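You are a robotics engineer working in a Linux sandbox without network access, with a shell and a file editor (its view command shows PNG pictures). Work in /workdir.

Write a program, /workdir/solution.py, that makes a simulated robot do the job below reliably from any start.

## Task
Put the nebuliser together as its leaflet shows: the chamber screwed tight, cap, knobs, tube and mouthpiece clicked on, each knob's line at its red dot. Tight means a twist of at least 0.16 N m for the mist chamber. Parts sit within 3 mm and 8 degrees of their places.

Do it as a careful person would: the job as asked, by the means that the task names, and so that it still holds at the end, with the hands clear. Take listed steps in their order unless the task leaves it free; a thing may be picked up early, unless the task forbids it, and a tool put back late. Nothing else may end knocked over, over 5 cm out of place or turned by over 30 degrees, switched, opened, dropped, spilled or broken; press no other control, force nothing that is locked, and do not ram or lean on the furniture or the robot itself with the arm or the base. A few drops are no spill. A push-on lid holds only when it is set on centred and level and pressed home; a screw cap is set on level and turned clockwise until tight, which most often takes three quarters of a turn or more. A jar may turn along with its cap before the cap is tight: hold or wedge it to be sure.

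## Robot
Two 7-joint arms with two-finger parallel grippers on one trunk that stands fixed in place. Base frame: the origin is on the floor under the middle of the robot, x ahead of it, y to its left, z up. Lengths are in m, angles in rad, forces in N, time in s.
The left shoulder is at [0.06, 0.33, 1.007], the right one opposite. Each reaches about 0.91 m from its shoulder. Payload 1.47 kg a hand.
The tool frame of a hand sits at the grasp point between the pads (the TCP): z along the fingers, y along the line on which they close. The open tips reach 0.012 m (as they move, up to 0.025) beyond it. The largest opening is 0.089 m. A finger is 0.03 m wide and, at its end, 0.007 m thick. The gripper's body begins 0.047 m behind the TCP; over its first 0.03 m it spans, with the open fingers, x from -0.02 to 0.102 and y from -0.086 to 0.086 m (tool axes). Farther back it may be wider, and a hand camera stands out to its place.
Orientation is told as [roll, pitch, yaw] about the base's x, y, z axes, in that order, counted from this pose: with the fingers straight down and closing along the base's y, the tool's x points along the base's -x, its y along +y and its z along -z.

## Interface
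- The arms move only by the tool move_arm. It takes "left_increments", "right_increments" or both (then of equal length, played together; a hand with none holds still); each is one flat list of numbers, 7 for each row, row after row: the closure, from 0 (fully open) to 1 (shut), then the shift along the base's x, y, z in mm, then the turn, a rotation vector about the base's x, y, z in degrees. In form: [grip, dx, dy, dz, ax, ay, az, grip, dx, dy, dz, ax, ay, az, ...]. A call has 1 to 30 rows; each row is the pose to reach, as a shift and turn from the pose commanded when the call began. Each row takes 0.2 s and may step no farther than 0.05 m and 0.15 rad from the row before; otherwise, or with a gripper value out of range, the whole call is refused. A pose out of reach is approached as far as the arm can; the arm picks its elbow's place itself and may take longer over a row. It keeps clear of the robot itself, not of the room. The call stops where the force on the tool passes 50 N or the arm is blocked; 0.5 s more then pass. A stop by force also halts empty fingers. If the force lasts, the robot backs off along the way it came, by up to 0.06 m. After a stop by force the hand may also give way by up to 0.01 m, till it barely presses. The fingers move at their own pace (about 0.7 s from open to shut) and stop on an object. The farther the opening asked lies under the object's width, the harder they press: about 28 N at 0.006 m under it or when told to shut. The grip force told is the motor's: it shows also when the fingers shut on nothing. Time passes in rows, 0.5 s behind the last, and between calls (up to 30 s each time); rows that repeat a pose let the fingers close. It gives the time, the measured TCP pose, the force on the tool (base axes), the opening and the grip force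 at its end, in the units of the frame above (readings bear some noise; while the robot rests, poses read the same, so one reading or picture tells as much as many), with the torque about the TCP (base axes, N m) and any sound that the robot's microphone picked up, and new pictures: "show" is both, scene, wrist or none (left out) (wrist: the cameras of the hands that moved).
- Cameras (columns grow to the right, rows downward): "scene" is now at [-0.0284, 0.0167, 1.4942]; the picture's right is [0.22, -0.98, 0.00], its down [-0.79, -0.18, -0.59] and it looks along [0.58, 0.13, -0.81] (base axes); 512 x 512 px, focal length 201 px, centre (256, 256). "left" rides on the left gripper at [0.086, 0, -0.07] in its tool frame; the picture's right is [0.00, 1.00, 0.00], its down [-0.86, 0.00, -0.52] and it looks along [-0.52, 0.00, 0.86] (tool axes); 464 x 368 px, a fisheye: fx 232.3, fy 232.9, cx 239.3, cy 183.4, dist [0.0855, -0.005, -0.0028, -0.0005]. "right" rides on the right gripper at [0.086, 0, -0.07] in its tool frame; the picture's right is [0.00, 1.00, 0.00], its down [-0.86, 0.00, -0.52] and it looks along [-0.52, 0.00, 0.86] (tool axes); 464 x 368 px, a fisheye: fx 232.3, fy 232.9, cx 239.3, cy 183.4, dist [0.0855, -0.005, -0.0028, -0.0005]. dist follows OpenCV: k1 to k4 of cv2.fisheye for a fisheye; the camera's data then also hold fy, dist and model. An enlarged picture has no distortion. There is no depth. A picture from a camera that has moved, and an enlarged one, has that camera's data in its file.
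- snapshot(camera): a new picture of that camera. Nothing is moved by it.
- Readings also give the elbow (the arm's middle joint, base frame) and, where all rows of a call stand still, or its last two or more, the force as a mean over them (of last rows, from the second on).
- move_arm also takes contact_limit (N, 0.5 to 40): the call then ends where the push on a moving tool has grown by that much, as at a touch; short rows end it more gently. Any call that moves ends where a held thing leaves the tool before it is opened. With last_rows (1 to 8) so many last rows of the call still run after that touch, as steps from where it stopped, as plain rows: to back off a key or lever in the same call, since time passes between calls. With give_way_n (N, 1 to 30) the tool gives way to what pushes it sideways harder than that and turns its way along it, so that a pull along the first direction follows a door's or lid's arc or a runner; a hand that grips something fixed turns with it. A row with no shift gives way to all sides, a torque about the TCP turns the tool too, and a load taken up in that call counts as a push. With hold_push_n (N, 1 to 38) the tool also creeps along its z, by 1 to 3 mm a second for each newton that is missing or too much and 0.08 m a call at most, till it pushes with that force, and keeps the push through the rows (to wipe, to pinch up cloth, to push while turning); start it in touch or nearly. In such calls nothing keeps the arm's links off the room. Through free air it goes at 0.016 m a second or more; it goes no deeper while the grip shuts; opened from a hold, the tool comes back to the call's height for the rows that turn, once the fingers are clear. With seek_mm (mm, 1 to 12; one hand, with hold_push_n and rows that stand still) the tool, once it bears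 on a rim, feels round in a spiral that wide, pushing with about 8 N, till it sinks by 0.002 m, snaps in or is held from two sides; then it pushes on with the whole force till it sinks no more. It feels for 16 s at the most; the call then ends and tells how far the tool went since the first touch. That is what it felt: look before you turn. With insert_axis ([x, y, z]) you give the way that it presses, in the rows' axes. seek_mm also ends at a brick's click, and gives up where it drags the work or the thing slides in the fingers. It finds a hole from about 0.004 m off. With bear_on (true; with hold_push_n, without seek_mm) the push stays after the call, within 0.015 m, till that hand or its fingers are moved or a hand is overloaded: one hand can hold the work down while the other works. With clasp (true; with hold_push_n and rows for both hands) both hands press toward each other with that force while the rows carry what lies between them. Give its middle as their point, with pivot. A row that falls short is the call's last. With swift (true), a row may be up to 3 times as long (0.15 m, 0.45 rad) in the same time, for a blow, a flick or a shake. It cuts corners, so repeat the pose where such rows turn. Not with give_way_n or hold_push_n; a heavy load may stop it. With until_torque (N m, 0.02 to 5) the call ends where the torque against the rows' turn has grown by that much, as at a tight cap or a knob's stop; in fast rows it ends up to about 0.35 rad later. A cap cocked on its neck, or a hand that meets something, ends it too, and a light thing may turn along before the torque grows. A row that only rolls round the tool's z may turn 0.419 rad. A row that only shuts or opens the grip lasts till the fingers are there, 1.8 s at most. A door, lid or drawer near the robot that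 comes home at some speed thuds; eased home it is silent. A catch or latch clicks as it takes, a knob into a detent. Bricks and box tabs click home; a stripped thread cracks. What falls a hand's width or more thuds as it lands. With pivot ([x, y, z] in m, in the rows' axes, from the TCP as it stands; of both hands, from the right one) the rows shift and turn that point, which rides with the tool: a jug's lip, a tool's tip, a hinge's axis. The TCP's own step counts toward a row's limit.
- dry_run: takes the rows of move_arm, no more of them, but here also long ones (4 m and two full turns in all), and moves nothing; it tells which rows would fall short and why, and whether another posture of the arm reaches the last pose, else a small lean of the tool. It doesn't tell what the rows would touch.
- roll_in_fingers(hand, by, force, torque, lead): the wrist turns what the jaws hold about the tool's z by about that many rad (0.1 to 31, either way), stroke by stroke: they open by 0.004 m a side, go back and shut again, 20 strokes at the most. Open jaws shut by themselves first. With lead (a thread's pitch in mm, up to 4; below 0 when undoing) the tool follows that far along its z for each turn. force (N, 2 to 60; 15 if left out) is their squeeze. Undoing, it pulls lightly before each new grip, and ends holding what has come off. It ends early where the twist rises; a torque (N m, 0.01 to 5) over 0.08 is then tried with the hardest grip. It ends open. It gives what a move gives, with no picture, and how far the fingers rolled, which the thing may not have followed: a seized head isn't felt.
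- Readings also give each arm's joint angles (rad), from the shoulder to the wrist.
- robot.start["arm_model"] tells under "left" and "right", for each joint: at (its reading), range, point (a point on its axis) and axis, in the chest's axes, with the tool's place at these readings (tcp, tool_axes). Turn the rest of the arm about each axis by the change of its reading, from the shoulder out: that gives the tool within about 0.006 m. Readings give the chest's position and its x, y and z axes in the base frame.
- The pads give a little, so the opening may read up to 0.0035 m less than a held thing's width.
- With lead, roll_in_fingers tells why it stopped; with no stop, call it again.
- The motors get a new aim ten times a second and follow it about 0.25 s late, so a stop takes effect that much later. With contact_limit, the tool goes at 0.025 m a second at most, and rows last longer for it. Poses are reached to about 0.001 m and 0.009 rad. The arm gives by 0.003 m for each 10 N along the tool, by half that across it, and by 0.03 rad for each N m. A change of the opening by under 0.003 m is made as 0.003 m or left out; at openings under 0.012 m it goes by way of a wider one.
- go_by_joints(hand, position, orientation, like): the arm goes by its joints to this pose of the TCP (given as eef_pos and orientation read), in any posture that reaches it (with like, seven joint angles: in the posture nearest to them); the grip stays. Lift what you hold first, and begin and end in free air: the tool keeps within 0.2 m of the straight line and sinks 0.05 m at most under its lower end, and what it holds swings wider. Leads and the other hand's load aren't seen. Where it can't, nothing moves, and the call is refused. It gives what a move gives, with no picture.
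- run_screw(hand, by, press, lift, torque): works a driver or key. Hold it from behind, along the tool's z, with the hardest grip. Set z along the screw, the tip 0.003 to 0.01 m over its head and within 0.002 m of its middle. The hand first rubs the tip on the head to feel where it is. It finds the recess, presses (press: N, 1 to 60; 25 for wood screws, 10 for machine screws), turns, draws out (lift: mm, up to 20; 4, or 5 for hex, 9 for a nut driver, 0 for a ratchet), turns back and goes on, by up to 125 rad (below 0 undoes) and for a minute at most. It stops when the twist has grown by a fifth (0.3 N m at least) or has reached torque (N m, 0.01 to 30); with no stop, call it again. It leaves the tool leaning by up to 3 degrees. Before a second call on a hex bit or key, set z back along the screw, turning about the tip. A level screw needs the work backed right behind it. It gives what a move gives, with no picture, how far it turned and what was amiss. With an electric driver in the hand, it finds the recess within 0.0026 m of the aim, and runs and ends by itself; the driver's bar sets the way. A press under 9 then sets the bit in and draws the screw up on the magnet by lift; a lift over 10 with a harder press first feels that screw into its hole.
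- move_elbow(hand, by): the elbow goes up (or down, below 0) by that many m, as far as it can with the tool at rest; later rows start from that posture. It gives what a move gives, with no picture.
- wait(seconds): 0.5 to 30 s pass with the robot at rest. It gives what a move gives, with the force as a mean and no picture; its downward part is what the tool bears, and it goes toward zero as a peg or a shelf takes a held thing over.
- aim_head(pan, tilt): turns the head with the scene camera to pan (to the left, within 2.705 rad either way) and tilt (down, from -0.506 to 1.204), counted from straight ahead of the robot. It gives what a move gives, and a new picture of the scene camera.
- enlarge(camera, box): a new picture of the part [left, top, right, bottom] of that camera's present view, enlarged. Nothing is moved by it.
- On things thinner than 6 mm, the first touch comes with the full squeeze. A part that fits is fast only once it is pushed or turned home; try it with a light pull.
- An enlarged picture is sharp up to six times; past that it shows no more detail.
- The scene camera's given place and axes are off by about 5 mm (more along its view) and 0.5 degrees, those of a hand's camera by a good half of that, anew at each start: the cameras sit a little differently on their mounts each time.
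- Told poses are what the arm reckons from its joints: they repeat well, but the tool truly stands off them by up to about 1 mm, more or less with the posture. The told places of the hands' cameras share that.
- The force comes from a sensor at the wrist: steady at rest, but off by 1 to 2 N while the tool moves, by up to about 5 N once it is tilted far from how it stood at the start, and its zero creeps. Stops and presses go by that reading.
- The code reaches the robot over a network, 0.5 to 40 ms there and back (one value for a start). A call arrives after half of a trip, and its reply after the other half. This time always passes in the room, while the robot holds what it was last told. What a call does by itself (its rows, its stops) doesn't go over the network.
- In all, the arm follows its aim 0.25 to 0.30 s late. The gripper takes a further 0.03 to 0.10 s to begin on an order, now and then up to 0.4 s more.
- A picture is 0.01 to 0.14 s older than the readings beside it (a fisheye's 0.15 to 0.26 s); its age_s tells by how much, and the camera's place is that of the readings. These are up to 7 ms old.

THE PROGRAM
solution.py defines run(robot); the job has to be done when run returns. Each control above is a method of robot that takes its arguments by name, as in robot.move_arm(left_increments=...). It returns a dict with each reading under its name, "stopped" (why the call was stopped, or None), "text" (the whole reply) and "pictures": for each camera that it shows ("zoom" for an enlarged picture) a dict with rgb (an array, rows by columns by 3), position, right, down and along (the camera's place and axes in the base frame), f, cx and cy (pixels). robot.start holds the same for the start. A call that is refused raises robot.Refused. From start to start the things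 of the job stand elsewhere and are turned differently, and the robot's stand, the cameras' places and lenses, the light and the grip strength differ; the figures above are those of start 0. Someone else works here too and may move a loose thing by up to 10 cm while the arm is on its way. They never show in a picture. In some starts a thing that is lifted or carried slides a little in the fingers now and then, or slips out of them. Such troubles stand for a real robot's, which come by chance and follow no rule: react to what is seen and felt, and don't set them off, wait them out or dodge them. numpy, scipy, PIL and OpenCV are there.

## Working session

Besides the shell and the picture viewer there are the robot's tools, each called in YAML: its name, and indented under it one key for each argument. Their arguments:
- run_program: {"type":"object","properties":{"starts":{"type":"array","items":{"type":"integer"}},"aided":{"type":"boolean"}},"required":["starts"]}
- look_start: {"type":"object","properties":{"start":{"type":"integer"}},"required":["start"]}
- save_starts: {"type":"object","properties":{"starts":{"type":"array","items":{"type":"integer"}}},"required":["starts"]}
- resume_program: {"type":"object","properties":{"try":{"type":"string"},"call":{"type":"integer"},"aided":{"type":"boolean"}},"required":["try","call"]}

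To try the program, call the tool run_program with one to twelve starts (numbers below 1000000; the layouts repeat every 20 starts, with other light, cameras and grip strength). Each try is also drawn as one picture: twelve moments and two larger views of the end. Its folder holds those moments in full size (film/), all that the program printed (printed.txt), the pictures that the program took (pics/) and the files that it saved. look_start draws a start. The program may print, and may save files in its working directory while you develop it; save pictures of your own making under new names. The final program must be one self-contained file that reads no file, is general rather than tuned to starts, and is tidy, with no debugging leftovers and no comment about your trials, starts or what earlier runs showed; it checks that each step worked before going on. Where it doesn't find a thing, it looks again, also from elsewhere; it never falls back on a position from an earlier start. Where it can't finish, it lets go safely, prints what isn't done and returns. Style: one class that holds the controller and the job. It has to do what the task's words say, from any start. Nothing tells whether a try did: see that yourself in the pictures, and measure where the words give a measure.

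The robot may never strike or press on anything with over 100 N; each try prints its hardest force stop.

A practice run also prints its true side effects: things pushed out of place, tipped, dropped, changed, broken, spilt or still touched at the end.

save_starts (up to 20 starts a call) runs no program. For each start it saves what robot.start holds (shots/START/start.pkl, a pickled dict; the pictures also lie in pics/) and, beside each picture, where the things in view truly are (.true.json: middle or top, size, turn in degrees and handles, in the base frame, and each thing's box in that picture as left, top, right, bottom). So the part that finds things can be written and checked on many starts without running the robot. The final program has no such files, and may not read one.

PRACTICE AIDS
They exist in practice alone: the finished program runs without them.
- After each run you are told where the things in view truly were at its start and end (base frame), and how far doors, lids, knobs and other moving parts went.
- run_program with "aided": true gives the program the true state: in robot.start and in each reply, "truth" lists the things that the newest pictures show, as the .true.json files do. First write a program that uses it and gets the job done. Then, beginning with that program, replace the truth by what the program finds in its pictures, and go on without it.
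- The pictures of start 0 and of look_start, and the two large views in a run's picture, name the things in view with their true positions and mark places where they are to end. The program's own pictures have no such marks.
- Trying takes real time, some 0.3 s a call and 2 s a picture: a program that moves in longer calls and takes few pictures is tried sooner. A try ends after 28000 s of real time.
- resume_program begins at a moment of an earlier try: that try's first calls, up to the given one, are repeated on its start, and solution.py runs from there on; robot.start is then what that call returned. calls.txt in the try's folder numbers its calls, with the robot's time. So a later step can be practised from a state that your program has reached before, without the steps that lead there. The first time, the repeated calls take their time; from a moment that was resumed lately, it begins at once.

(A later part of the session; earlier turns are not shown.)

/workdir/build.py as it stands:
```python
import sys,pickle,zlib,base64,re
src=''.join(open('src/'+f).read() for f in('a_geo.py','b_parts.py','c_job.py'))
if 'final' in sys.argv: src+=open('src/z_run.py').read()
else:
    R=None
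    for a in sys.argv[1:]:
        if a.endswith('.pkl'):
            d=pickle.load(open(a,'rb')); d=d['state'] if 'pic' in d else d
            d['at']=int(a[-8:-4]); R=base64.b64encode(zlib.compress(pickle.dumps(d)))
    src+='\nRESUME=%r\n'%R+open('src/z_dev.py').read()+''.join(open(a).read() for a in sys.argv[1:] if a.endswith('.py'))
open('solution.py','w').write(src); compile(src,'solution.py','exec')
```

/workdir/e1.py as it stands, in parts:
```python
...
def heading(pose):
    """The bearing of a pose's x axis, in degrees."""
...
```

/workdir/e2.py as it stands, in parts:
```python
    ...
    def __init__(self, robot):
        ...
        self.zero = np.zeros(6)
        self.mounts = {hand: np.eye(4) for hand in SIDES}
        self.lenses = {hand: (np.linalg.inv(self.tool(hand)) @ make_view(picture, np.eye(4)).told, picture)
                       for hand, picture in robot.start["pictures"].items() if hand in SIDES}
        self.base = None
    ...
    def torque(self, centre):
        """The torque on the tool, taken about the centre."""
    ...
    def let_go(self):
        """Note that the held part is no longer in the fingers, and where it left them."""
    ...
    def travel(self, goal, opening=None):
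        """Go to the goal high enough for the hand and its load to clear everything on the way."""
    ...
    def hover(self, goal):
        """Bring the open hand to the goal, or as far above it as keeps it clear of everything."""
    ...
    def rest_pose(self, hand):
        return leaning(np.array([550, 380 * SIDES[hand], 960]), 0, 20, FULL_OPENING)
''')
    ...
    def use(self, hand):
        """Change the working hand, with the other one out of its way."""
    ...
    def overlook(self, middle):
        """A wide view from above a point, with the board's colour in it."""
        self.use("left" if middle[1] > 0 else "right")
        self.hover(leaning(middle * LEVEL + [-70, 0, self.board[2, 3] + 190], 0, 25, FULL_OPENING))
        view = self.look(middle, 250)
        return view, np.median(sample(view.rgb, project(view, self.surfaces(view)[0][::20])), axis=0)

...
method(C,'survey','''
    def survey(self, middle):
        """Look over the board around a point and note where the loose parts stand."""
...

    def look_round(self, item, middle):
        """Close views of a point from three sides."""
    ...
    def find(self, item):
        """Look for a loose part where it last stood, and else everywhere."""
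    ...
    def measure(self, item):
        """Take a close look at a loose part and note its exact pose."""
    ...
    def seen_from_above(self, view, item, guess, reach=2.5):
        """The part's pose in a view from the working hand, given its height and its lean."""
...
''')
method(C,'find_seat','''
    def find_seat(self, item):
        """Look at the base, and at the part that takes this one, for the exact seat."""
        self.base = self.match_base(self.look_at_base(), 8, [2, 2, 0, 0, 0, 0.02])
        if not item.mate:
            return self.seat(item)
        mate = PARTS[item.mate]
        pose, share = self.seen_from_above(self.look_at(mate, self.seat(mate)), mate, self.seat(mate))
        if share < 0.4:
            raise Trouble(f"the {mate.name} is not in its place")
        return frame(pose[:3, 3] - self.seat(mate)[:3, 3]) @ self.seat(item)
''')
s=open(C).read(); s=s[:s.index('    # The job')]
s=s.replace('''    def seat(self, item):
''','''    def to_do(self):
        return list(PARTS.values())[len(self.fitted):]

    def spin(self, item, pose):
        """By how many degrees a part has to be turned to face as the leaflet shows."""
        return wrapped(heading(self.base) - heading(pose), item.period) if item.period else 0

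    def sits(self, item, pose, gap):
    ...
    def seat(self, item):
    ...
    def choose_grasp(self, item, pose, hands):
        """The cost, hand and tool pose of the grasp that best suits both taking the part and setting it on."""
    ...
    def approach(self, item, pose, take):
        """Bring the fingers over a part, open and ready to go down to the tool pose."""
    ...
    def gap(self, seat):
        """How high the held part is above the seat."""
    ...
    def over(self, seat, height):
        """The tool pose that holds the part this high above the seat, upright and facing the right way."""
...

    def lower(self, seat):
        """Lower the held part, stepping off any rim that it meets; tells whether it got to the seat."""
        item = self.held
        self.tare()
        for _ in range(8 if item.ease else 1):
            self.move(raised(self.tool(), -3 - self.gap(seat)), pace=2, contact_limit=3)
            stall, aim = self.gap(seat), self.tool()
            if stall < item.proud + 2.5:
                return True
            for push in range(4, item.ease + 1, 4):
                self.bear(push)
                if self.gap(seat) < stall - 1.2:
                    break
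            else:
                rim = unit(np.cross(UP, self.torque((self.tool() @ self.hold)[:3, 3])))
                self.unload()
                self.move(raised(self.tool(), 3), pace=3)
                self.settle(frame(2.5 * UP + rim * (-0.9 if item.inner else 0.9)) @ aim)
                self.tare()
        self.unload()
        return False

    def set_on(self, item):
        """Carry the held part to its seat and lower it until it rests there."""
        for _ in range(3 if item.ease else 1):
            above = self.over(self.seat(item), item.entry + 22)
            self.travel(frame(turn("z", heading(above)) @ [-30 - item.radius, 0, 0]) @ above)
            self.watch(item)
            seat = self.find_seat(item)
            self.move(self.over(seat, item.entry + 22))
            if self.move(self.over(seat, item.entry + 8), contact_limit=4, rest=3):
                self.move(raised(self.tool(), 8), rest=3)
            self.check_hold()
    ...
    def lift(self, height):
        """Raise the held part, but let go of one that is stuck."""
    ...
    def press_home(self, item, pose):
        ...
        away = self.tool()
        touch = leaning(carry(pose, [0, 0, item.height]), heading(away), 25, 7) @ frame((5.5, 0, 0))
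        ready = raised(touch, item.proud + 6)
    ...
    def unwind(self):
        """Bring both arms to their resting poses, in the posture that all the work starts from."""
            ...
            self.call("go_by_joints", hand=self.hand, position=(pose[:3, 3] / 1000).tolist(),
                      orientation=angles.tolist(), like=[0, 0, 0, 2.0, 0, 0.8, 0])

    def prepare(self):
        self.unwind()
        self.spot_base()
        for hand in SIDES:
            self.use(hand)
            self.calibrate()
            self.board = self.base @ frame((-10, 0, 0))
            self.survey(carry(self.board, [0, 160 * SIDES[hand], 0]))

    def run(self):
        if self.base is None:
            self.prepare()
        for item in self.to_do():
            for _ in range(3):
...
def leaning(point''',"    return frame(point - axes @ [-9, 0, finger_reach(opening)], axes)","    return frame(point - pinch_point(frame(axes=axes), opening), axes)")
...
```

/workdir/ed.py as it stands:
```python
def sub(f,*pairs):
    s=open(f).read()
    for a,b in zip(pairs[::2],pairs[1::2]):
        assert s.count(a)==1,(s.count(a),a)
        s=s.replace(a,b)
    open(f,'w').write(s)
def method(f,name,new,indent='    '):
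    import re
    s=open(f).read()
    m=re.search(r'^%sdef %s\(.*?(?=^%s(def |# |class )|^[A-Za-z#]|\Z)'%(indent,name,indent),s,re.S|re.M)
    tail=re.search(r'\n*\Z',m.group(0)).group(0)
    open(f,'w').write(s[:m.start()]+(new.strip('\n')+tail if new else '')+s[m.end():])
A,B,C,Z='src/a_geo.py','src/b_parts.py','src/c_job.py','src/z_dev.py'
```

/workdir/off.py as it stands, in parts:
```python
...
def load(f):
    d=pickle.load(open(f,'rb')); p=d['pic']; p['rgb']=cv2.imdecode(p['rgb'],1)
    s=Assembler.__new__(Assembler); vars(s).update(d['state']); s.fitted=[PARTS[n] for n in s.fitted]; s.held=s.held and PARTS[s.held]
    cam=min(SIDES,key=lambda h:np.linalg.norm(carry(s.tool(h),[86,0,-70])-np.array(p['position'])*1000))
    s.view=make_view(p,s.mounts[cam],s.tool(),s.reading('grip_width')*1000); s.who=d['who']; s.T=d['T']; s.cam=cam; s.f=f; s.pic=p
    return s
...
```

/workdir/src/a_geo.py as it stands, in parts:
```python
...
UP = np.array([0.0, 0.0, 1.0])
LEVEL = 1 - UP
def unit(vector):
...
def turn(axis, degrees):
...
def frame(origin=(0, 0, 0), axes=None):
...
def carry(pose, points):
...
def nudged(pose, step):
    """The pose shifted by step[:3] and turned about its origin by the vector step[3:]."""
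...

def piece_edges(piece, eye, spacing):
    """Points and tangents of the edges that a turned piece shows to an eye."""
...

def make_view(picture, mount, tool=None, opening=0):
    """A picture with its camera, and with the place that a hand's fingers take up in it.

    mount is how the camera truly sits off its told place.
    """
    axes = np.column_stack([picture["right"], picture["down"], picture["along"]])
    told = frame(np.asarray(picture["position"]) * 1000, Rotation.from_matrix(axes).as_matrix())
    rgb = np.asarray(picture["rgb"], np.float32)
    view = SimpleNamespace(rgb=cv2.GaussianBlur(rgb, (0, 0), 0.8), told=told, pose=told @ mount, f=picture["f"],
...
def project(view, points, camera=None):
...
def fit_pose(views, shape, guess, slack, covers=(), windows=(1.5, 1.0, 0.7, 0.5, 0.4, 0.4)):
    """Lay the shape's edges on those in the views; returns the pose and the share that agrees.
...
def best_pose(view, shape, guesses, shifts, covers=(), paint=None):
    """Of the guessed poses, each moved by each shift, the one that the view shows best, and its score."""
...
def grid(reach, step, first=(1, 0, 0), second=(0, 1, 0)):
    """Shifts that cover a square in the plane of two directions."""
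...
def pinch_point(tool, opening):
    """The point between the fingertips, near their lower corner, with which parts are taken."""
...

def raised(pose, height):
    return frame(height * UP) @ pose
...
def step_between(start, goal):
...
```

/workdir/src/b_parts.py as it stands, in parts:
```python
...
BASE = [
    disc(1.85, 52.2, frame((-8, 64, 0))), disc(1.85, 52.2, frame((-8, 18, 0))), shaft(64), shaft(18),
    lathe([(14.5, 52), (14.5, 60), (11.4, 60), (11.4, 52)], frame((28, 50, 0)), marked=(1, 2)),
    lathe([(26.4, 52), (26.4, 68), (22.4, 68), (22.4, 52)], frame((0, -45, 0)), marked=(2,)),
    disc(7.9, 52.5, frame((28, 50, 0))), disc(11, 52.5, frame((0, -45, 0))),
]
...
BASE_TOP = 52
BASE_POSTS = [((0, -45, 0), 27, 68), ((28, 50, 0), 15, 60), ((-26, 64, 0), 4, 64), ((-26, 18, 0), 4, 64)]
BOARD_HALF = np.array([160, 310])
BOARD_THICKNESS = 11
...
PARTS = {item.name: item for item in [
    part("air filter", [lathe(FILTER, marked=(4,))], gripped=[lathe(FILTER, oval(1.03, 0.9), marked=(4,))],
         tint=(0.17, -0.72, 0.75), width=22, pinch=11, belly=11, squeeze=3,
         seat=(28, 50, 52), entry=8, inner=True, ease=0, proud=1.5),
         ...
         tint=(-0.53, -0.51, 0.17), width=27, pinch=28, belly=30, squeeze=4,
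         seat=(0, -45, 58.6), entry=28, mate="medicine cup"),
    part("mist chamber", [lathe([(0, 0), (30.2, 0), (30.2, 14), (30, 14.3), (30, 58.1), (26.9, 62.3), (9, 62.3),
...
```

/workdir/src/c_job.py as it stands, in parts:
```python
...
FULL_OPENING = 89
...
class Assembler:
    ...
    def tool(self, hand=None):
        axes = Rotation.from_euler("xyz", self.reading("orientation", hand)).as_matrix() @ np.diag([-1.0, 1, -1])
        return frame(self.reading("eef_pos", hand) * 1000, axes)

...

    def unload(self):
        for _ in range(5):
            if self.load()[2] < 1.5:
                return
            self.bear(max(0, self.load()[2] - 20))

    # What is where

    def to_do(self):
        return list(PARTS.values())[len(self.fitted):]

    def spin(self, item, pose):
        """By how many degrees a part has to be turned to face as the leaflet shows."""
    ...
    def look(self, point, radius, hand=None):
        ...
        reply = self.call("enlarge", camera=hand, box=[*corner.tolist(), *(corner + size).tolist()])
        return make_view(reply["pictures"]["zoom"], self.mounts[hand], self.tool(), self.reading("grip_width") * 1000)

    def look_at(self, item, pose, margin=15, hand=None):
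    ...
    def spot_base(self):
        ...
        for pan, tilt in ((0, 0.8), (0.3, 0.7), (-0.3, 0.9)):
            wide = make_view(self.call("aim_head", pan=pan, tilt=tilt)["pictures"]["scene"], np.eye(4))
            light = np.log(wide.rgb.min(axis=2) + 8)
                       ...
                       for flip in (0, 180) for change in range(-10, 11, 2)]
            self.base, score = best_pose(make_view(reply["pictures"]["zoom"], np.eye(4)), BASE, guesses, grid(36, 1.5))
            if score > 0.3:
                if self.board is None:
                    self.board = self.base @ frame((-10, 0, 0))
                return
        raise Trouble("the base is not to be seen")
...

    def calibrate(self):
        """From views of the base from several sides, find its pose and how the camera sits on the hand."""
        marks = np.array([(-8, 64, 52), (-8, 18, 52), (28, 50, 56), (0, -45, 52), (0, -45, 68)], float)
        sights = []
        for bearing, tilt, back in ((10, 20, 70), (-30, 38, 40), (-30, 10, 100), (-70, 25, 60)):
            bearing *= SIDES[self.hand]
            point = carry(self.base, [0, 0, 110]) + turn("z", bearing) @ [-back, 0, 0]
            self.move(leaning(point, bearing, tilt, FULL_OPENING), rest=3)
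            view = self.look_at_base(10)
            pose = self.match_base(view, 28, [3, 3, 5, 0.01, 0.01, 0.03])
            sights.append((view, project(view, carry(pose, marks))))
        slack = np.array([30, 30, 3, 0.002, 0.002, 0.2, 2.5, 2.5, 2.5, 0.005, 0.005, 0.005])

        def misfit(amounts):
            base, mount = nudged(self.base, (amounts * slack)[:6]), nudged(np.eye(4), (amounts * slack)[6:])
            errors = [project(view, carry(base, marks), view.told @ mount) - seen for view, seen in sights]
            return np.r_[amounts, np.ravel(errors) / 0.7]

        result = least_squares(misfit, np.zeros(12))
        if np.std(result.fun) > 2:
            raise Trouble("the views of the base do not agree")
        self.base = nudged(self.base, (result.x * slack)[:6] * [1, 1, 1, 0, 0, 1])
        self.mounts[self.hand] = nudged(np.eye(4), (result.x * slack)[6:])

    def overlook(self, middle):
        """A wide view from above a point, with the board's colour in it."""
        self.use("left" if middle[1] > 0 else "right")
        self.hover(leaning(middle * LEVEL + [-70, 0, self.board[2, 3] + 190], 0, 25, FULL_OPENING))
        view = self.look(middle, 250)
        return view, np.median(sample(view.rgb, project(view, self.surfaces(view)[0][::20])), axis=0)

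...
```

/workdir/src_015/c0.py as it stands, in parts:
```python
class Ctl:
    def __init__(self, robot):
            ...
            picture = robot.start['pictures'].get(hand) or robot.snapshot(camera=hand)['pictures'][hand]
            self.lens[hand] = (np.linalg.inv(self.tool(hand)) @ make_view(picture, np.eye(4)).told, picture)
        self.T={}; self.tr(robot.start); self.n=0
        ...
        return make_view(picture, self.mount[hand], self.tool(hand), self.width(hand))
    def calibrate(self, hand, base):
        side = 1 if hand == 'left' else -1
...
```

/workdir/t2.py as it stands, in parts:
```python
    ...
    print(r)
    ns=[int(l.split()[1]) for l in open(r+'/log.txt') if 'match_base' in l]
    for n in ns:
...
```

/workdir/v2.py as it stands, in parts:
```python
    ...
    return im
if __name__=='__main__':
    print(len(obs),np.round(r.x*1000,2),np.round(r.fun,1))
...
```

```bash
cd /workdir && cp -r src src_021 && rm src/c0.py && cat > e7.py <<'E'
from ed import *
sub(A,'''def make_view(picture, mount, tool=None, opening=0):
    """A picture with its camera, and with the place that a hand's fingers take up in it.

    mount is how the camera truly sits off its told place.
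    """
    axes = np.column_stack([picture["right"], picture["down"], picture["along"]])
    told = frame(np.asarray(picture["position"]) * 1000, Rotation.from_matrix(axes).as_matrix())
''','''def make_view(picture, mount=np.eye(4), offset=0, tool=None, opening=0):
    """A picture with its camera, and with the place that a hand's fingers take up in it.

    mount is how the camera truly sits off its told place on the arm, offset how the arm does.
    """
    axes = np.column_stack([picture["right"], picture["down"], picture["along"]])
    told = frame(np.asarray(picture["position"]) * 1000 + offset, Rotation.from_matrix(axes).as_matrix())
''','''def piece_edges(''','''def placed(shape, pose):
    """The pieces of a shape, moved to a pose."""
    return [SimpleNamespace(**dict(vars(piece), place=pose @ piece.place, back=np.linalg.inv(pose @ piece.place)))
            for piece in shape]


def piece_edges(''','''def raised(''','''def upright_tilt(hold):
    """The tool's tilt at which a part with this pose in the tool frame stands upright."""
    return np.degrees(np.arctan2(hold[0, 2], -hold[2, 2]))


def raised(''')
sub(B,'seat=(0, -45, 58.6), entry=28,','seat=(0, -45, 60), entry=26.6,')
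sub(C,'''        self.mounts = {hand: np.eye(4) for hand in SIDES}
''','''        self.mounts = {hand: np.eye(4) for hand in SIDES}
        self.offsets = {hand: np.zeros(3) for hand in SIDES}
''','make_view(picture, np.eye(4)).told','make_view(picture).told',
'''["pictures"]["scene"], np.eye(4))''','''["pictures"]["scene"])''',
'''make_view(reply["pictures"]["zoom"], np.eye(4))''','''make_view(reply["pictures"]["zoom"])''',
'''frame(self.reading("eef_pos", hand) * 1000, axes)''','''frame(self.reading("eef_pos", hand) * 1000 + self.offsets[hand or self.hand], axes)''',
'''        return make_view(reply["pictures"]["zoom"], self.mounts[hand], self.tool(), self.reading("grip_width") * 1000)
''','''        return make_view(reply["pictures"]["zoom"], self.mounts[hand], self.offsets[hand],
                         self.tool(), self.reading("grip_width") * 1000)
''','np.array([550, 380 * SIDES[hand], 960]), 0, 20,','np.array([620, 380 * SIDES[hand], 960]), 0, 15,',
'like=[0, 0, 0, 2.0, 0, 0.8, 0]','like=[0, 0.3, 0, 1.9, 0, 0.7, 0]',
'''                if self.board is None:
                    self.board = self.base @ frame((-10, 0, 0))
''','''                self.board = self.base @ BOARD
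''')
sub(B,'BOARD_HALF =','BOARD = frame((-10, 0, 0))\nBOARD_HALF =')
method(C,'unload','''
    def unload(self):
        """Take the push off the tool, and off a held part also that to the side."""
        for _ in range(6):
            force = self.load()[:3]
            if force[2] > 1.5:
                self.bear(max(0, force[2] - 20))
            elif self.held and np.linalg.norm(force * LEVEL) > 0.9:
                self.move(frame(0.35 * np.clip(force, -4, 4) * LEVEL) @ self.tool(), rest=2)
            else:
                return
''')
method(C,'match_base','''
    def match_base(self, view, reach, depth):
        """The base's pose in a view, if it is within reach of where it is thought to be and depth along the view."""
        pose, covers = self.base, self.covers()
        ray = unit(carry(pose, [0, 0, BASE_TOP]) - view.pose[:3, 3])
        for shifts, depths, step in ((grid(reach, 1.2), np.arange(-depth, depth + 1, 5), reach / 16),
                                     (grid(3, 0.75), np.arange(-4, 5, 2), 0.7)):
            guesses = [frame(along * ray) @ pose @ frame(axes=turn("z", step * k))
                       for along in depths for k in range(-2, 3)]
            pose, _ = best_pose(view, BASE, guesses, shifts, covers)
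        pose, share = fit_pose([view], BASE, pose, [3, 3, 3, 0.0005 * depth, 0.0005 * depth, 0.03], covers)
        return pose if share > 0.5 else None

    def feel_base(self, pose):
        """Touch the top of the base lightly; returns its pose at the true height."""
        touch = fingertips_on(carry(pose, [22, 3, BASE_TOP]), -20 * SIDES[self.hand])
        self.move(raised(touch, 28), opening=7, rest=4)
        for pace in (3, 1):
            if not self.move(raised(touch, -25), pace=pace, contact_limit=3):
                raise Trouble("the base is not to be felt")
            height = self.tool()[2, 3] - touch[2, 3]
            self.move(raised(self.tool(), 3), rest=1)
        self.move(raised(self.tool(), 50))
        return raised(pose, height)
''')
method(C,'calibrate','''
    def calibrate(self):
        """From views of the base and a touch, find how the camera sits on the hand; returns the base's pose."""
        marks = np.array([(-8, 64, 52), (-8, 18, 52), (28, 50, 56), (0, -45, 52), (0, -45, 68)], float)
        sights = []
        for bearing, tilt, back in ((10, 20, 70), (-30, 38, 40), (-70, 25, 60), (-30, 10, 100)):
            bearing *= SIDES[self.hand]
            point = carry(self.base, [0, 0, 110]) + turn("z", bearing) @ [-back, 0, 0]
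            self.move(leaning(point, bearing, tilt, FULL_OPENING), opening=FULL_OPENING, rest=3)
            view = self.look_at_base(10)
            pose = self.match_base(view, 28, 20)
            if pose is not None:
                sights.append((view, pose))
        if len(sights) < 3:
            raise Trouble("the base is not where it seemed to be")
        felt = self.feel_base(frame(sights[0][1][:3, 3], turn("z", heading(sights[0][1]))))
        slack = np.array([30, 30, 0.2, 0.002, 0.002, 0.2, 2.5, 2.5, 7, 0.005, 0.005, 0.005])

        def misfit(amounts):
            base, mount = nudged(felt, (amounts * slack)[:6]), nudged(np.eye(4), (amounts * slack)[6:])
            errors = [project(view, carry(base, marks), view.told @ mount) - project(view, carry(pose, marks))
                      for view, pose in sights]
            return np.r_[amounts, np.ravel(errors) / 0.7]

        result = least_squares(misfit, np.zeros(12))
        if np.std(result.fun) > 2.5:
            raise Trouble("the views of the base do not agree")
        self.mounts[self.hand] = nudged(np.eye(4), (result.x * slack)[6:])
        return nudged(felt, (result.x * slack)[:6] * [1, 1, 1, 0, 0, 1])
''')
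sub(A,'''def upright_tilt(''','''def fingertips_on(point, bearing):
    """The tool pose in which the lower corner of the nearly shut fingers rests on the point."""
    return leaning(point, bearing, 25, 7) @ frame((5.5, 0, 0))


def upright_tilt(''')
sub(C,'leaning(carry(pose, [0, 0, item.height]), heading(away), 25, 7) @ frame((5.5, 0, 0))','fingertips_on(carry(pose, [0, 0, item.height]), heading(away))',
'''        self.hover(leaning(middle * LEVEL + [-70, 0, self.board[2, 3] + 190], 0, 25, FULL_OPENING))
''','''        point = [np.clip(middle[0] - 45, 625, 700), middle[1], self.board[2, 3] + 190]
        self.hover(leaning(point, 0, 20, FULL_OPENING))
''')
method(C,'find_seat','''
    def find_seat(self, item):
        """Look at the base, and at the part that takes this one, for the exact seat."""
        view = self.look_at_base()
        pose = self.match_base(view, 8, 0)
        if pose is None:
            whole = BASE + [piece for other in self.fitted for piece in placed(other.shape, other.seat)]
            guesses = [self.base @ frame(axes=turn("z", angle)) for angle in range(-44, 45, 2)]
            self.base, _ = best_pose(self.look_at_base(110), whole, guesses, grid(110, 2))
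            raise Trouble("the base is not where it was")
        ray = carry(pose @ item.seat, [0, 0, item.entry]) - view.pose[:3, 3]
        self.base = frame(ray * (self.base[2, 3] - pose[2, 3]) / ray[2]) @ pose
        if not item.mate:
            return self.seat(item)
        mate = PARTS[item.mate]
        pose, share = self.seen_from_above(self.look_at(mate, self.seat(mate)), mate, self.seat(mate))
        if share < 0.4:
            raise Trouble(f"the {mate.name} is not in its place")
        return frame(pose[:3, 3] - self.seat(mate)[:3, 3]) @ self.seat(item)
''')
method(C,'lower','''
    def lower(self, seat):
        """Lower the held part, stepping off any rim that it meets; tells whether it got to the seat."""
        item, aim = self.held, seat[:3, 3] * LEVEL
        for _ in range(8):
            self.tare()
            for _ in range(5):
                self.move(raised(self.tool(), -3 - self.gap(seat)), pace=2, contact_limit=3)
                stall = self.gap(seat)
                if stall < item.proud + 2.5:
                    return True
                if not self.yields(seat):
                    break
            foot = (self.tool() @ self.hold)[:3, 3]
            rim = unit(np.cross(UP, self.torque(foot))) * bool(item.ease) * (-1 if item.inner else 1)
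            aim = (aim + foot * LEVEL + 1.5 * unit(rim + aim - foot * LEVEL)) / 2
            self.unload()
            if stall < item.proud + 0.18 * item.entry:
                return True
            self.move(raised(self.tool(), 3), pace=3)
            self.settle(self.over(frame(aim - seat[:3, 3] * LEVEL) @ seat, stall + 2.5))
        return False

    def yields(self, seat):
        """Whether the held part goes down further under a gentle push."""
        stall = self.gap(seat)
        for push in range(4, self.held.ease + 1, 4):
            self.bear(push)
            if self.gap(seat) < stall - 1.2:
                return True
        return False
''')
method(C,'prepare','''
    def prepare(self):
        """Find the base and the parts, and bring the two arms and their cameras to agree on them."""
        self.unwind()
        self.spot_base()
        for hand in SIDES:
            self.use(hand)
            base = self.calibrate()
            if hand == "left":
                self.base, self.board = base, base @ BOARD
            self.offsets[hand] += self.base[:3, 3] - base[:3, 3]
            self.survey(carry(self.board, [0, 160 * SIDES[hand], 0]))
''')
sub(Z,'''    def survey(s''','''    def calibrate(s):
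        b = Assembler.calibrate(s); log('   calib', s.hand, fmt(b), step_between(np.eye(4), s.mounts[s.hand]) * [1, 1, 1, 57, 57, 57]); return b
    def lower(s, seat):
        r = Assembler.lower(s, seat); log('   lowered', s.held.name, r, 'gap %.1f' % s.gap(seat)); return r
    def survey(s''')
sub('off.py','make_view(p,s.mounts[cam],s.tool()','make_view(p,s.mounts[cam],s.offsets[cam],s.tool()',"s.held=s.held and PARTS[s.held]","s.held=s.held and PARTS[s.held]; vars(s).setdefault('offsets',dict.fromkeys(SIDES,0))")
E
python3 e7.py && cat > x2.py <<'E'

def experiment(s):
    s.prepare()
    rng = np.random.default_rng(int(s.base[1, 3] * 100))
    for item in PARTS.values():
        for _ in range(2):
            try:
                pose = s.find(item)
                _, hand, take = s.choose_grasp(item, pose, SIDES)
                s.use(hand); s.approach(item, pose, take); pose = s.measure(item)
                s.take(item, pose, frame(carry(pose, [0, 0, item.pinch]) - pinch_point(take, item.width)) @ take)
                s.lift(30)
                p = carry(s.base, [rng.uniform(-70, 40), SIDES[hand] * rng.uniform(40, 130), rng.uniform(80, 130)])
                s.travel(leaning(p, rng.uniform(-20, 70) * -SIDES[hand], rng.choice([-15, 10, 30, 50]), item.width))
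                s.move(opening=s.let_go().width + 8, rest=6)
                break
            except Trouble as e:
                print(e)
                if item.name not in s.loose: break
    s.loose = {}
    for y in (160, 0, -160): s.overlook(carry(s.board, [0, y, 0]))
    s.call('snapshot', camera='scene')
    for item in sorted(PARTS.values(), key=lambda i: s.T[i.name]['centre'][1]):
        t = s.T[item.name]; print(item.name, t)
        if t['centre'][2] < 0.7: continue
        try: s.look_round(item, np.array(t['centre']) * 1000)
        except Trouble as e: print(e); continue
        log('ROUND', s.n, item.name)
E
python3 build.py x2.py
```

```text
(no output)
```

run_program:
  starts: [29,33,27]
  aided: true

```text
start 29: the program ran to its end; ended at 452 s after 201 calls; force stops 0; side effects: neb chamber on the floor; picture: runs/022_start29/film.png
truly, at the start (base frame, m): nebuliser base middle [0.683, 0.024, 0.785], turned -88.0 degrees; cup holder ring middle [0.584, 0.171, 0.758], turned -88.0 degrees; medicine cup middle [0.581, 0.256, 0.766], turned -88.0 degrees; green baffle middle [0.669, 0.174, 0.773], turned -88.0 degrees; air filter middle [0.677, -0.126, 0.761], turned -88.0 degrees; mist chamber middle [0.686, 0.259, 0.791], turned -88.0 degrees; ribbed tube middle [0.753, 0.181, 0.782], turned -88.0 degrees; mouthpiece middle [0.757, -0.124, 0.775], turned -88.0 degrees; filter cap middle [0.679, -0.196, 0.763], turned -88.0 degrees; mist knob middle [0.597, -0.128, 0.759], turned -88.0 degrees; timer knob middle [0.599, -0.198, 0.759], turned -88.0 degrees
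truly, at the end (base frame, m): nebuliser base middle [0.683, 0.024, 0.785], turned -88.0 degrees; cup holder ring middle [0.685, 0.133, 0.774], turned -96.0 degrees; medicine cup middle [0.75, 0.142, 0.766], turned -24.0 degrees; green baffle middle [0.674, 0.159, 0.773], turned -85.0 degrees; air filter middle [0.673, -0.057, 0.813], turned -95.0 degrees; mist chamber middle [0.743, 1.107, 0.03], turned 62.0 degrees; ribbed tube middle [0.675, 0.069, 0.834], turned -2.0 degrees; mouthpiece middle [0.657, -0.124, 0.762], turned -28.0 degrees; filter cap middle [0.6, -0.043, 0.763], turned -36.0 degrees; mist knob middle [0.645, -0.097, 0.759], turned -30.0 degrees; timer knob middle [0.599, -0.198, 0.759], turned -88.0 degrees; nebuliser parts board middle [0.673, 0.024, 0.751], turned -88.0 degrees; folded green t-shirt middle [0.661, -0.425, 0.771], turned -89.0 degrees; folded green t-shirt middle [0.66, -0.434, 0.75], turned -91.0 degrees; gauze pack middle [0.64, 0.415, 0.748], turned -94.0 degrees; plaster pack middle [0.565, 0.42, 0.748], turned -87.0 degrees
the filter cap is not where it was
the right hand does not get to its place
the mist knob slipped out of the fingers
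timer knob {'name': 'timer knob', 'centre': [0.599, -0.198, 0.759], 'size': [0.024, 0.024, 0.017], 'yaw': -88.0, 'tilt': 0, 'foot_top_z': [0.751, 0.768]}
mouthpiece {'name': 'mouthpiece', 'centre': [0.657, -0.124, 0.762], 'size': [0.028, 0.025, 0.049], 'yaw': -28.0, 'tilt': 97, 'foot_top_z': [0.743, 0.782]}
mist knob {'name': 'mist knob', 'centre': [0.645, -0.097, 0.759], 'size': [0.024, 0.024, 0.017], 'yaw': -30.0, 'tilt': 180, 'foot_top_z': [0.751, 0.768]}
air filter {'name': 'air filter', 'centre': [0.673, -0.057, 0.813], 'size': [0.022, 0.022, 0.021], 'yaw': -95.0, 'tilt': 0, 'foot_top_z': [0.803, 0.824]}
filter cap {'name': 'filter cap', 'centre': [0.6, -0.043, 0.763], 'size': [0.036, 0.036, 0.025], 'yaw': -36.0, 'tilt': 180, 'foot_top_z': [0.751, 0.776]}
ribbed tube {'name': 'ribbed tube', 'centre': [0.675, 0.069, 0.834], 'size': [0.025, 0.025, 0.063], 'yaw': -2.0, 'tilt': 0, 'foot_top_z': [0.803, 0.866]}
cup holder ring {'name': 'cup holder ring', 'centre': [0.685, 0.133, 0.774], 'size': [0.052, 0.052, 0.015], 'yaw': -96.0, 'tilt': 61, 'foot_top_z': [0.743, 0.806]}
medicine cup {'name': 'medicine cup', 'centre': [0.75, 0.142, 0.766], 'size': [0.046, 0.046, 0.031], 'yaw': -24.0, 'tilt': 180, 'foot_top_z': [0.751, 0.782]}
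the left hand does not get to its place
green baffle {'name': 'green baffle', 'centre': [0.674, 0.159, 0.773], 'size': [0.027, 0.027, 0.044], 'yaw': -85.0, 'tilt': 0, 'foot_top_z': [0.751, 0.795]}
mist chamber {'name': 'mist chamber', 'centre': [0.743, 1.107, 0.03], 'size': [0.06, 0.06, 0.08], 'yaw': 62.0, 'tilt': 90, 'foot_top_z': [-0.004, 0.065]}
END t 451.8 calls 201 fitted 0

start 33: the program ran to its end; ended at 487 s after 220 calls; force stops 0; side effects: neb chamber is still touched; picture: runs/022_start33/film.png
truly, at the start (base frame, m): nebuliser base middle [0.692, 0.014, 0.785], turned -88.0 degrees; cup holder ring middle [0.591, 0.161, 0.758], turned -88.0 degrees; medicine cup middle [0.588, 0.245, 0.766], turned -88.0 degrees; green baffle middle [0.676, 0.164, 0.773], turned -88.0 degrees; air filter middle [0.688, -0.136, 0.761], turned -88.0 degrees; mist chamber middle [0.693, 0.25, 0.791], turned -88.0 degrees; ribbed tube middle [0.761, 0.172, 0.782], turned -88.0 degrees; mouthpiece middle [0.768, -0.133, 0.775], turned -88.0 degrees; filter cap middle [0.691, -0.206, 0.763], turned -88.0 degrees; mist knob middle [0.608, -0.139, 0.759], turned -88.0 degrees; timer knob middle [0.611, -0.209, 0.759], turned -88.0 degrees; folded green t-shirt middle [0.661, -0.425, 0.771], turned -89.0 degrees; folded green t-shirt middle [0.66, -0.434, 0.75], turned -91.0 degrees; nebuliser parts board middle [0.682, 0.014, 0.751], turned -88.0 degrees
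truly, at the end (base frame, m): nebuliser base middle [0.713, -0.009, 0.785], turned -94.0 degrees; cup holder ring middle [0.677, 0.133, 0.758], turned 135.0 degrees; medicine cup middle [0.735, 0.172, 0.773], turned 36.0 degrees; green baffle middle [0.676, 0.165, 0.773], turned -75.0 degrees; air filter middle [0.679, -0.114, 0.762], turned 69.0 degrees; mist chamber middle [0.699, 0.032, 0.844], turned -118.0 degrees; ribbed tube middle [0.711, 0.15, 0.763], turned 34.0 degrees; mouthpiece middle [0.741, -0.178, 0.762], turned 160.0 degrees; filter cap middle [0.631, -0.114, 0.769], turned 116.0 degrees; mist knob middle [0.6, -0.064, 0.763], turned -84.0 degrees; timer knob middle [0.656, -0.11, 0.759], turned -73.0 degrees; nebuliser parts board middle [0.682, 0.014, 0.751], turned -88.0 degrees; folded green t-shirt middle [0.661, -0.425, 0.771], turned -89.0 degrees; folded green t-shirt middle [0.66, -0.434, 0.75], turned -91.0 degrees; nebuliser leaflet middle [1.01, 0.071, 0.873], turned -93.0 degrees; gauze pack middle [0.64, 0.415, 0.748], turned -94.0 degrees
the fingers met something at the green baffle
the fingers met something at the green baffle
mouthpiece {'name': 'mouthpiece', 'centre': [0.741, -0.178, 0.762], 'size': [0.028, 0.025, 0.049], 'yaw': 160.0, 'tilt': 99, 'foot_top_z': [0.745, 0.779]}
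filter cap {'name': 'filter cap', 'centre': [0.631, -0.114, 0.769], 'size': [0.036, 0.036, 0.025], 'yaw': 116.0, 'tilt': 90, 'foot_top_z': [0.748, 0.789]}
air filter {'name': 'air filter', 'centre': [0.68, -0.109, 0.762], 'size': [0.022, 0.022, 0.021], 'yaw': 56.0, 'tilt': 90, 'foot_top_z': [0.751, 0.773]}
timer knob {'name': 'timer knob', 'centre': [0.656, -0.1, 0.759], 'size': [0.024, 0.024, 0.017], 'yaw': -67.0, 'tilt': 0, 'foot_top_z': [0.751, 0.768]}
mist knob {'name': 'mist knob', 'centre': [0.6, -0.064, 0.763], 'size': [0.024, 0.024, 0.017], 'yaw': -84.0, 'tilt': 90, 'foot_top_z': [0.747, 0.78]}
mist chamber {'name': 'mist chamber', 'centre': [0.657, 0.054, 0.843], 'size': [0.06, 0.06, 0.08], 'yaw': -59.0, 'tilt': 0, 'foot_top_z': [0.803, 0.883]}
cup holder ring {'name': 'cup holder ring', 'centre': [0.676, 0.131, 0.758], 'size': [0.052, 0.052, 0.015], 'yaw': 131.0, 'tilt': 180, 'foot_top_z': [0.751, 0.766]}
ribbed tube {'name': 'ribbed tube', 'centre': [0.711, 0.149, 0.763], 'size': [0.025, 0.025, 0.063], 'yaw': 35.0, 'tilt': 91, 'foot_top_z': [0.749, 0.778]}
green baffle {'name': 'green baffle', 'centre': [0.677, 0.163, 0.773], 'size': [0.027, 0.027, 0.044], 'yaw': -85.0, 'tilt': 0, 'foot_top_z': [0.751, 0.795]}
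medicine cup {'name': 'medicine cup', 'centre': [0.735, 0.172, 0.773], 'size': [0.046, 0.046, 0.031], 'yaw': 36.0, 'tilt': 161, 'foot_top_z': [0.748, 0.798]}
END t 487.4 calls 220 fitted 0

start 27: the program ran to its end; ended at 451 s after 197 calls; force stops 0; side effects: neb cup on the floor; picture: runs/022_start27/film.png
truly, at the start (base frame, m): nebuliser base middle [0.69, 0.02, 0.785], turned -90.0 degrees; cup holder ring middle [0.595, 0.17, 0.758], turned -90.0 degrees; medicine cup middle [0.595, 0.255, 0.766], turned -90.0 degrees; green baffle middle [0.68, 0.17, 0.773], turned -90.0 degrees; air filter middle [0.68, -0.13, 0.761], turned -90.0 degrees; mist chamber middle [0.7, 0.255, 0.791], turned -90.0 degrees; ribbed tube middle [0.765, 0.175, 0.782], turned -90.0 degrees; mouthpiece middle [0.76, -0.13, 0.775], turned -90.0 degrees; filter cap middle [0.68, -0.2, 0.763], turned -90.0 degrees; mist knob middle [0.6, -0.13, 0.759], turned -90.0 degrees; timer knob middle [0.6, -0.2, 0.759], turned -90.0 degrees; plaster pack middle [0.565, 0.42, 0.748], turned -87.0 degrees; folded green t-shirt middle [0.661, -0.425, 0.771], turned -89.0 degrees; folded green t-shirt middle [0.66, -0.434, 0.75], turned -91.0 degrees; nebuliser parts board middle [0.68, 0.02, 0.751], turned -90.0 degrees
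truly, at the end (base frame, m): nebuliser base middle [0.69, 0.02, 0.785], turned -90.0 degrees; cup holder ring middle [0.722, 0.131, 0.772], turned -58.0 degrees; medicine cup middle [0.323, 0.564, 0.015], turned -154.0 degrees; green baffle middle [0.597, 0.183, 0.762], turned -139.0 degrees; air filter middle [0.672, -0.083, 0.762], turned 111.0 degrees; mist chamber middle [0.708, 0.064, 0.843], turned -54.0 degrees; ribbed tube middle [0.633, 0.147, 0.782], turned -85.0 degrees; mouthpiece middle [0.692, -0.104, 0.762], turned -61.0 degrees; filter cap middle [0.68, -0.2, 0.763], turned -90.0 degrees; mist knob middle [0.687, -0.147, 0.759], turned 17.0 degrees; timer knob middle [0.689, -0.021, 0.811], turned -87.0 degrees; folded green t-shirt middle [0.661, -0.425, 0.771], turned -89.0 degrees; folded green t-shirt middle [0.66, -0.434, 0.75], turned -91.0 degrees; plaster pack middle [0.565, 0.42, 0.748], turned -87.0 degrees; gauze pack middle [0.64, 0.415, 0.748], turned -94.0 degrees; nebuliser parts board middle [0.68, 0.02, 0.751], turned -90.0 degrees
the right hand does not get to its place
the air filter slipped out of the fingers
filter cap {'name': 'filter cap', 'centre': [0.68, -0.2, 0.763], 'size': [0.036, 0.036, 0.025], 'yaw': -90.0, 'tilt': 0, 'foot_top_z': [0.751, 0.776]}
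mist knob {'name': 'mist knob', 'centre': [0.687, -0.147, 0.759], 'size': [0.024, 0.024, 0.017], 'yaw': 17.0, 'tilt': 180, 'foot_top_z': [0.751, 0.768]}
mouthpiece {'name': 'mouthpiece', 'centre': [0.692, -0.104, 0.762], 'size': [0.028, 0.025, 0.049], 'yaw': -61.0, 'tilt': 99, 'foot_top_z': [0.745, 0.779]}
air filter {'name': 'air filter', 'centre': [0.672, -0.083, 0.762], 'size': [0.022, 0.022, 0.021], 'yaw': 111.0, 'tilt': 90, 'foot_top_z': [0.749, 0.774]}
timer knob {'name': 'timer knob', 'centre': [0.689, -0.021, 0.811], 'size': [0.024, 0.024, 0.017], 'yaw': -87.0, 'tilt': 0, 'foot_top_z': [0.803, 0.82]}
the right hand does not get to its place
mist chamber {'name': 'mist chamber', 'centre': [0.708, 0.064, 0.843], 'size': [0.06, 0.06, 0.08], 'yaw': -54.0, 'tilt': 0, 'foot_top_z': [0.803, 0.883]}
cup holder ring {'name': 'cup holder ring', 'centre': [0.722, 0.131, 0.772], 'size': [0.052, 0.052, 0.015], 'yaw': -58.0, 'tilt': 52, 'foot_top_z': [0.739, 0.806]}
ribbed tube {'name': 'ribbed tube', 'centre': [0.633, 0.147, 0.782], 'size': [0.025, 0.025, 0.063], 'yaw': -85.0, 'tilt': 0, 'foot_top_z': [0.751, 0.814]}
green baffle {'name': 'green baffle', 'centre': [0.597, 0.183, 0.762], 'size': [0.027, 0.027, 0.044], 'yaw': -139.0, 'tilt': 78, 'foot_top_z': [0.739, 0.785]}
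the left hand does not get to its place
medicine cup {'name': 'medicine cup', 'centre': [0.323, 0.564, 0.015], 'size': [0.046, 0.046, 0.031], 'yaw': -154.0, 'tilt': 180, 'foot_top_z': [0.0, 0.031]}
END t 450.8 calls 197 fitted 0
```

```bash
cd /workdir && for r in 29 33 27; do grep -E "calib |feel_base" runs/022_start$r/log.txt | cut -c1-150; done | sed 's/stopped in row.*/STOP/' | head -48; grep -n -E "stopped|short" runs/022_start29/log.txt runs/022_start27/log.txt | grep -v feel_base | cut -c1-330
```

```text
13 t47 calibrate/feel_base/play l [705.7  28.5 848.1] yaw -20.2 sl 155.7 L [ 0.3   0.   -0.2  -0.02] w 7.4 0  
14 t49 calibrate/feel_base/play l [706.1  28.7 831.8] yaw -20.1 sl 155.3 L [ 0.1   0.3   0.2  -0.03] w 7.4 0 STOP
15 t50 calibrate/feel_base/play l [705.9  28.6 835. ] yaw -20.1 sl 155.3 L [ 0.2  0.  -0.2  0. ] w 7.4 0  
16 t52 calibrate/feel_base/play l [706.1  28.5 831.7] yaw -20.1 sl 155.3 L [ 0.    0.1   0.5  -0.01] w 7.4 0 STOP
17 t53 calibrate/feel_base/play l [706.2  28.7 834.9] yaw -20.1 sl 155.3 L [ 0.1   0.   -0.4  -0.02] w 7.4 0  
18 t54 calibrate/feel_base/play l [706.3  29.  885.2] yaw -20.1 sl 155.0 L [ 0.1   0.2  -0.2  -0.03] w 7.4 0  
   calib left [682.64  24.65 750.65] yaw 1.7 sl 0.0 [  1.36   2.18 -11.66  -0.05  -0.09   0.07]
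30 t106 calibrate/feel_base/play r [706.6  29.3 860.4] yaw 20.1 sl 155.4 L [0.   0.3  0.1  0.01] w 5.9 0  
31 t109 calibrate/feel_base/play r [707.2  29.3 832.3] yaw 20.0 sl 154.9 L [-0.2   0.1   0.7   0.01] w 5.9 0 STOP
32 t110 calibrate/feel_base/play r [707.2  29.2 835.4] yaw 20.0 sl 154.9 L [-0.4   0.4  -0.1  -0.01] w 5.9 0  
33 t112 calibrate/feel_base/play r [706.9  29.5 832.3] yaw 20.0 sl 154.9 L [-0.5   0.1   0.9  -0.01] w 5.9 0 STOP
34 t113 calibrate/feel_base/play r [706.9  29.5 835.5] yaw 20.0 sl 154.9 L [-0.3  0.2  0.   0. ] w 5.9 0  
35 t114 calibrate/feel_base/play r [707.5  29.2 885.4] yaw 20.0 sl 154.9 L [ 0.2   1.    0.   -0.03] w 5.9 0  
   calib right [682.65  23.77 751.21] yaw 1.7 sl 0.0 [ 1.15 -0.34  0.55 -0.    0.04 -0.1 ]
13 t48 calibrate/feel_base/play l [717.3  18.3 861.8] yaw -19.9 sl 155.0 L [ 0.2  -0.2  -0.4   0.03] w 6.0 0  
14 t51 calibrate/feel_base/play l [717.4  18.  832.6] yaw -20.0 sl 155.0 L [ 0.1  -0.2   0.    0.03] w 6.0 0 STOP
15 t52 calibrate/feel_base/play l [717.5  18.1 835.6] yaw -20.0 sl 154.9 L [ 0.3  -0.2  -0.5   0.03] w 6.0 0  
16 t54 calibrate/feel_base/play l [717.4  18.2 832.7] yaw -20.0 sl 155.0 L [ 0.5  -0.3  -0.1   0.04] w 6.0 0 STOP
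17 t55 calibrate/feel_base/play l [717.6  18.2 835.8] yaw -20.0 sl 154.9 L [ 0.2  -0.2  -0.5   0.03] w 6.0 0  
18 t56 calibrate/feel_base/play l [717.5  17.8 884.4] yaw -20.0 sl 155.0 L [ 0.3  -0.3  -0.6   0.03] w 6.0 0  
   calib left [691.81  15.56 751.54] yaw 2.6 sl 0.0 [-1.32  0.73  1.9   0.02  0.35 -0.79]
30 t107 calibrate/feel_base/play r [714.6  18.6 858.9] yaw 19.9 sl 155.2 L [-0.3 -0.2 -0.3  0. ] w 7.6 0  
31 t110 calibrate/feel_base/play r [714.2  18.8 832.5] yaw 19.9 sl 155.2 L [-0.4  -0.3   0.4  -0.01] w 7.6 0 STOP
32 t111 calibrate/feel_base/play r [714.2  18.6 835.5] yaw 19.9 sl 155.2 L [-0.4 -0.1 -0.2  0. ] w 7.6 0  
33 t113 calibrate/feel_base/play r [714.2  18.9 832.6] yaw 19.8 sl 155.2 L [-0.3 -0.4  0.6  0. ] w 7.6 0 STOP
34 t114 calibrate/feel_base/play r [714.2  18.9 835.4] yaw 19.9 sl 155.2 L [-0.3 -0.1 -0.3  0. ] w 7.6 0  
35 t115 calibrate/feel_base/play r [713.8  18.5 885.4] yaw 19.9 sl 155.2 L [-0.5 -0.3 -0.8  0. ] w 7.6 0  
   calib right [692.4   13.91 751.51] yaw 1.9 sl 0.0 [-0.62 -0.77 -1.22  0.27 -0.09  0.17]
13 t48 calibrate/feel_base/play l [714.1  21.7 859.7] yaw -20.1 sl 155.3 L [-0.2   0.3   0.1  -0.02] w 5.9 0  
14 t51 calibrate/feel_base/play l [714.7  21.4 831.8] yaw -20.1 sl 155.3 L [-0.2   0.3   0.6  -0.01] w 5.9 0 STOP
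15 t52 calibrate/feel_base/play l [714.5  21.7 834.8] yaw -20.1 sl 155.3 L [-0.3   0.3   0.2  -0.01] w 5.9 0  
16 t54 calibrate/feel_base/play l [714.2  21.9 831.9] yaw -20.1 sl 155.3 L [ 0.3   0.2   0.5  -0.01] w 5.9 0 STOP
17 t55 calibrate/feel_base/play l [714.4  21.6 834.9] yaw -20.1 sl 155.3 L [ 0.    0.8   0.1  -0.04] w 5.9 0  
18 t56 calibrate/feel_base/play l [714.   22.  884.1] yaw -20.1 sl 155.3 L [ 0.    0.3  -0.4  -0.01] w 5.9 0  
   calib left [690.14  20.54 750.8 ] yaw 0.2 sl 0.0 [-1.1   0.24 -0.04  0.12  0.11 -0.3 ]
30 t108 calibrate/feel_base/play r [714.1  24.4 865.8] yaw 19.9 sl 155.3 L [-0.3   0.8   0.   -0.06] w 7.3 0  
31 t111 calibrate/feel_base/play r [714.5  23.1 834.9] yaw 19.9 sl 155.4 L [-0.2   0.6   0.7  -0.05] w 7.3 0 STOP
32 t112 calibrate/feel_base/play r [713.4  23.2 837.8] yaw 19.9 sl 155.3 L [-0.2   0.9   0.3  -0.06] w 7.3 0  
33 t114 calibrate/feel_base/play r [713.9  23.3 835.1] yaw 19.9 sl 155.4 L [-0.3   0.7   0.5  -0.05] w 7.3 0 STOP
34 t115 calibrate/feel_base/play r [713.9  23.1 837.8] yaw 19.9 sl 155.3 L [ 0.2   0.6   0.   -0.04] w 7.3 0  
35 t116 calibrate/feel_base/play r [713.8  24.  887.5] yaw 19.9 sl 155.1 L [-0.1   1.1   0.4  -0.07] w 7.3 0  
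   calib right [690.75  20.14 753.98] yaw 0.5 sl 0.0 [-0.22 -1.01  2.88  0.23  0.02 -0.21]
runs/022_start29/log.txt:78:72 t190 experiment/travel/play r [697.89 -77.42 862.64] yaw 12.3 sl 172.9 L [-0.7  0.2  0.1  0. ] w 24.2 23  {'right hand out of reach, approached as far as the arm can': 'row 10 (row 10: the arm is stretched; short by 0.018 m and 0.087 rad)'}
runs/022_start29/log.txt:200:195 t443 hover/travel/play l [716.8 228.8 839.8] yaw -15.3 sl 158.3 L [ 0.3   0.4   0.4  -0.04] w 88.9 0  {'left hand out of reach, approached as far as the arm can': 'row 10 (row 10: the arm is stretched; short by 0.022 m and 0.0 rad)'}
runs/022_start27/log.txt:48:46 t140 experiment/travel/play r [704.99 -81.6  871.83] yaw 50.2 sl 172.8 L [0. 0. 0. 0.] w 19.9 2  {'right hand out of reach, approached as far as the arm can': 'row 11 (row 11: the arm is stretched; short by 0.009 m and 0.087 rad)'}
runs/022_start27/log.txt:184:173 t407 hover/travel/play r [607.19  33.7  882.83] yaw 26.0 sl 157.8 L [ 0.    0.6  -0.7  -0.03] w 88.6 0  {'right hand out of reach, approached as far as the arm can': 'row 10 (row 10: the arm is stretched; short by 0.011 m and 0.0 rad)'}
runs/022_start27/log.txt:200:197 t451 hover/travel/play l [480.4 217.3 827.1] yaw -15.8 sl 135.3 L [ 0.2   0.4  -0.5  -0.03] w 88.6 0  {'left hand out of reach, approached as far as the arm can': 'row 4 (row 4: joint 5, 7 at its end (1 is at the shoulder); short by 0.033 m and 0.105 rad)'}
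```

```bash
cd /workdir && cat > rounds.py <<'E'
from off import *
def rounds(pat='runs/022*'):
    for r in sorted(glob.glob(pat)):
        for l in open(r+'/log.txt'):
            if l.startswith('ROUND'):
                n=int(l.split()[1]); name=l.strip().split(' ',2)[2]
                fs=[f for f in sorted(glob.glob(r+'/v*.pkl')) if int(f[-8:-4])<=n][-3:]
                yield r,name,[load(f) for f in fs]
if __name__=='__main__':
    ims=[]
    for r,name,S in rounds():
        t=S[0].T[name]
        if t['tilt']<10 or t['centre'][2]<.7: continue
        for s in S[:2]:
            im=s.pic['rgb']; h=len(im); m=h//5
            im=cv2.resize(im[m:-m,m:-m][::-1,::-1],(190,190),interpolation=cv2.INTER_AREA); cv2.putText(im,'%s %d'%(r[-2:],t['tilt']),(2,12),0,.45,(255,255,0)); ims.append(im)
    while len(ims)%8: ims.append(ims[0]*0)
    cv2.imwrite('m.png',np.vstack([np.hstack(ims[i:i+8]) for i in range(0,len(ims),8)])[:,:,::-1])
E
python3 rounds.py
```

```text
(no output)
```

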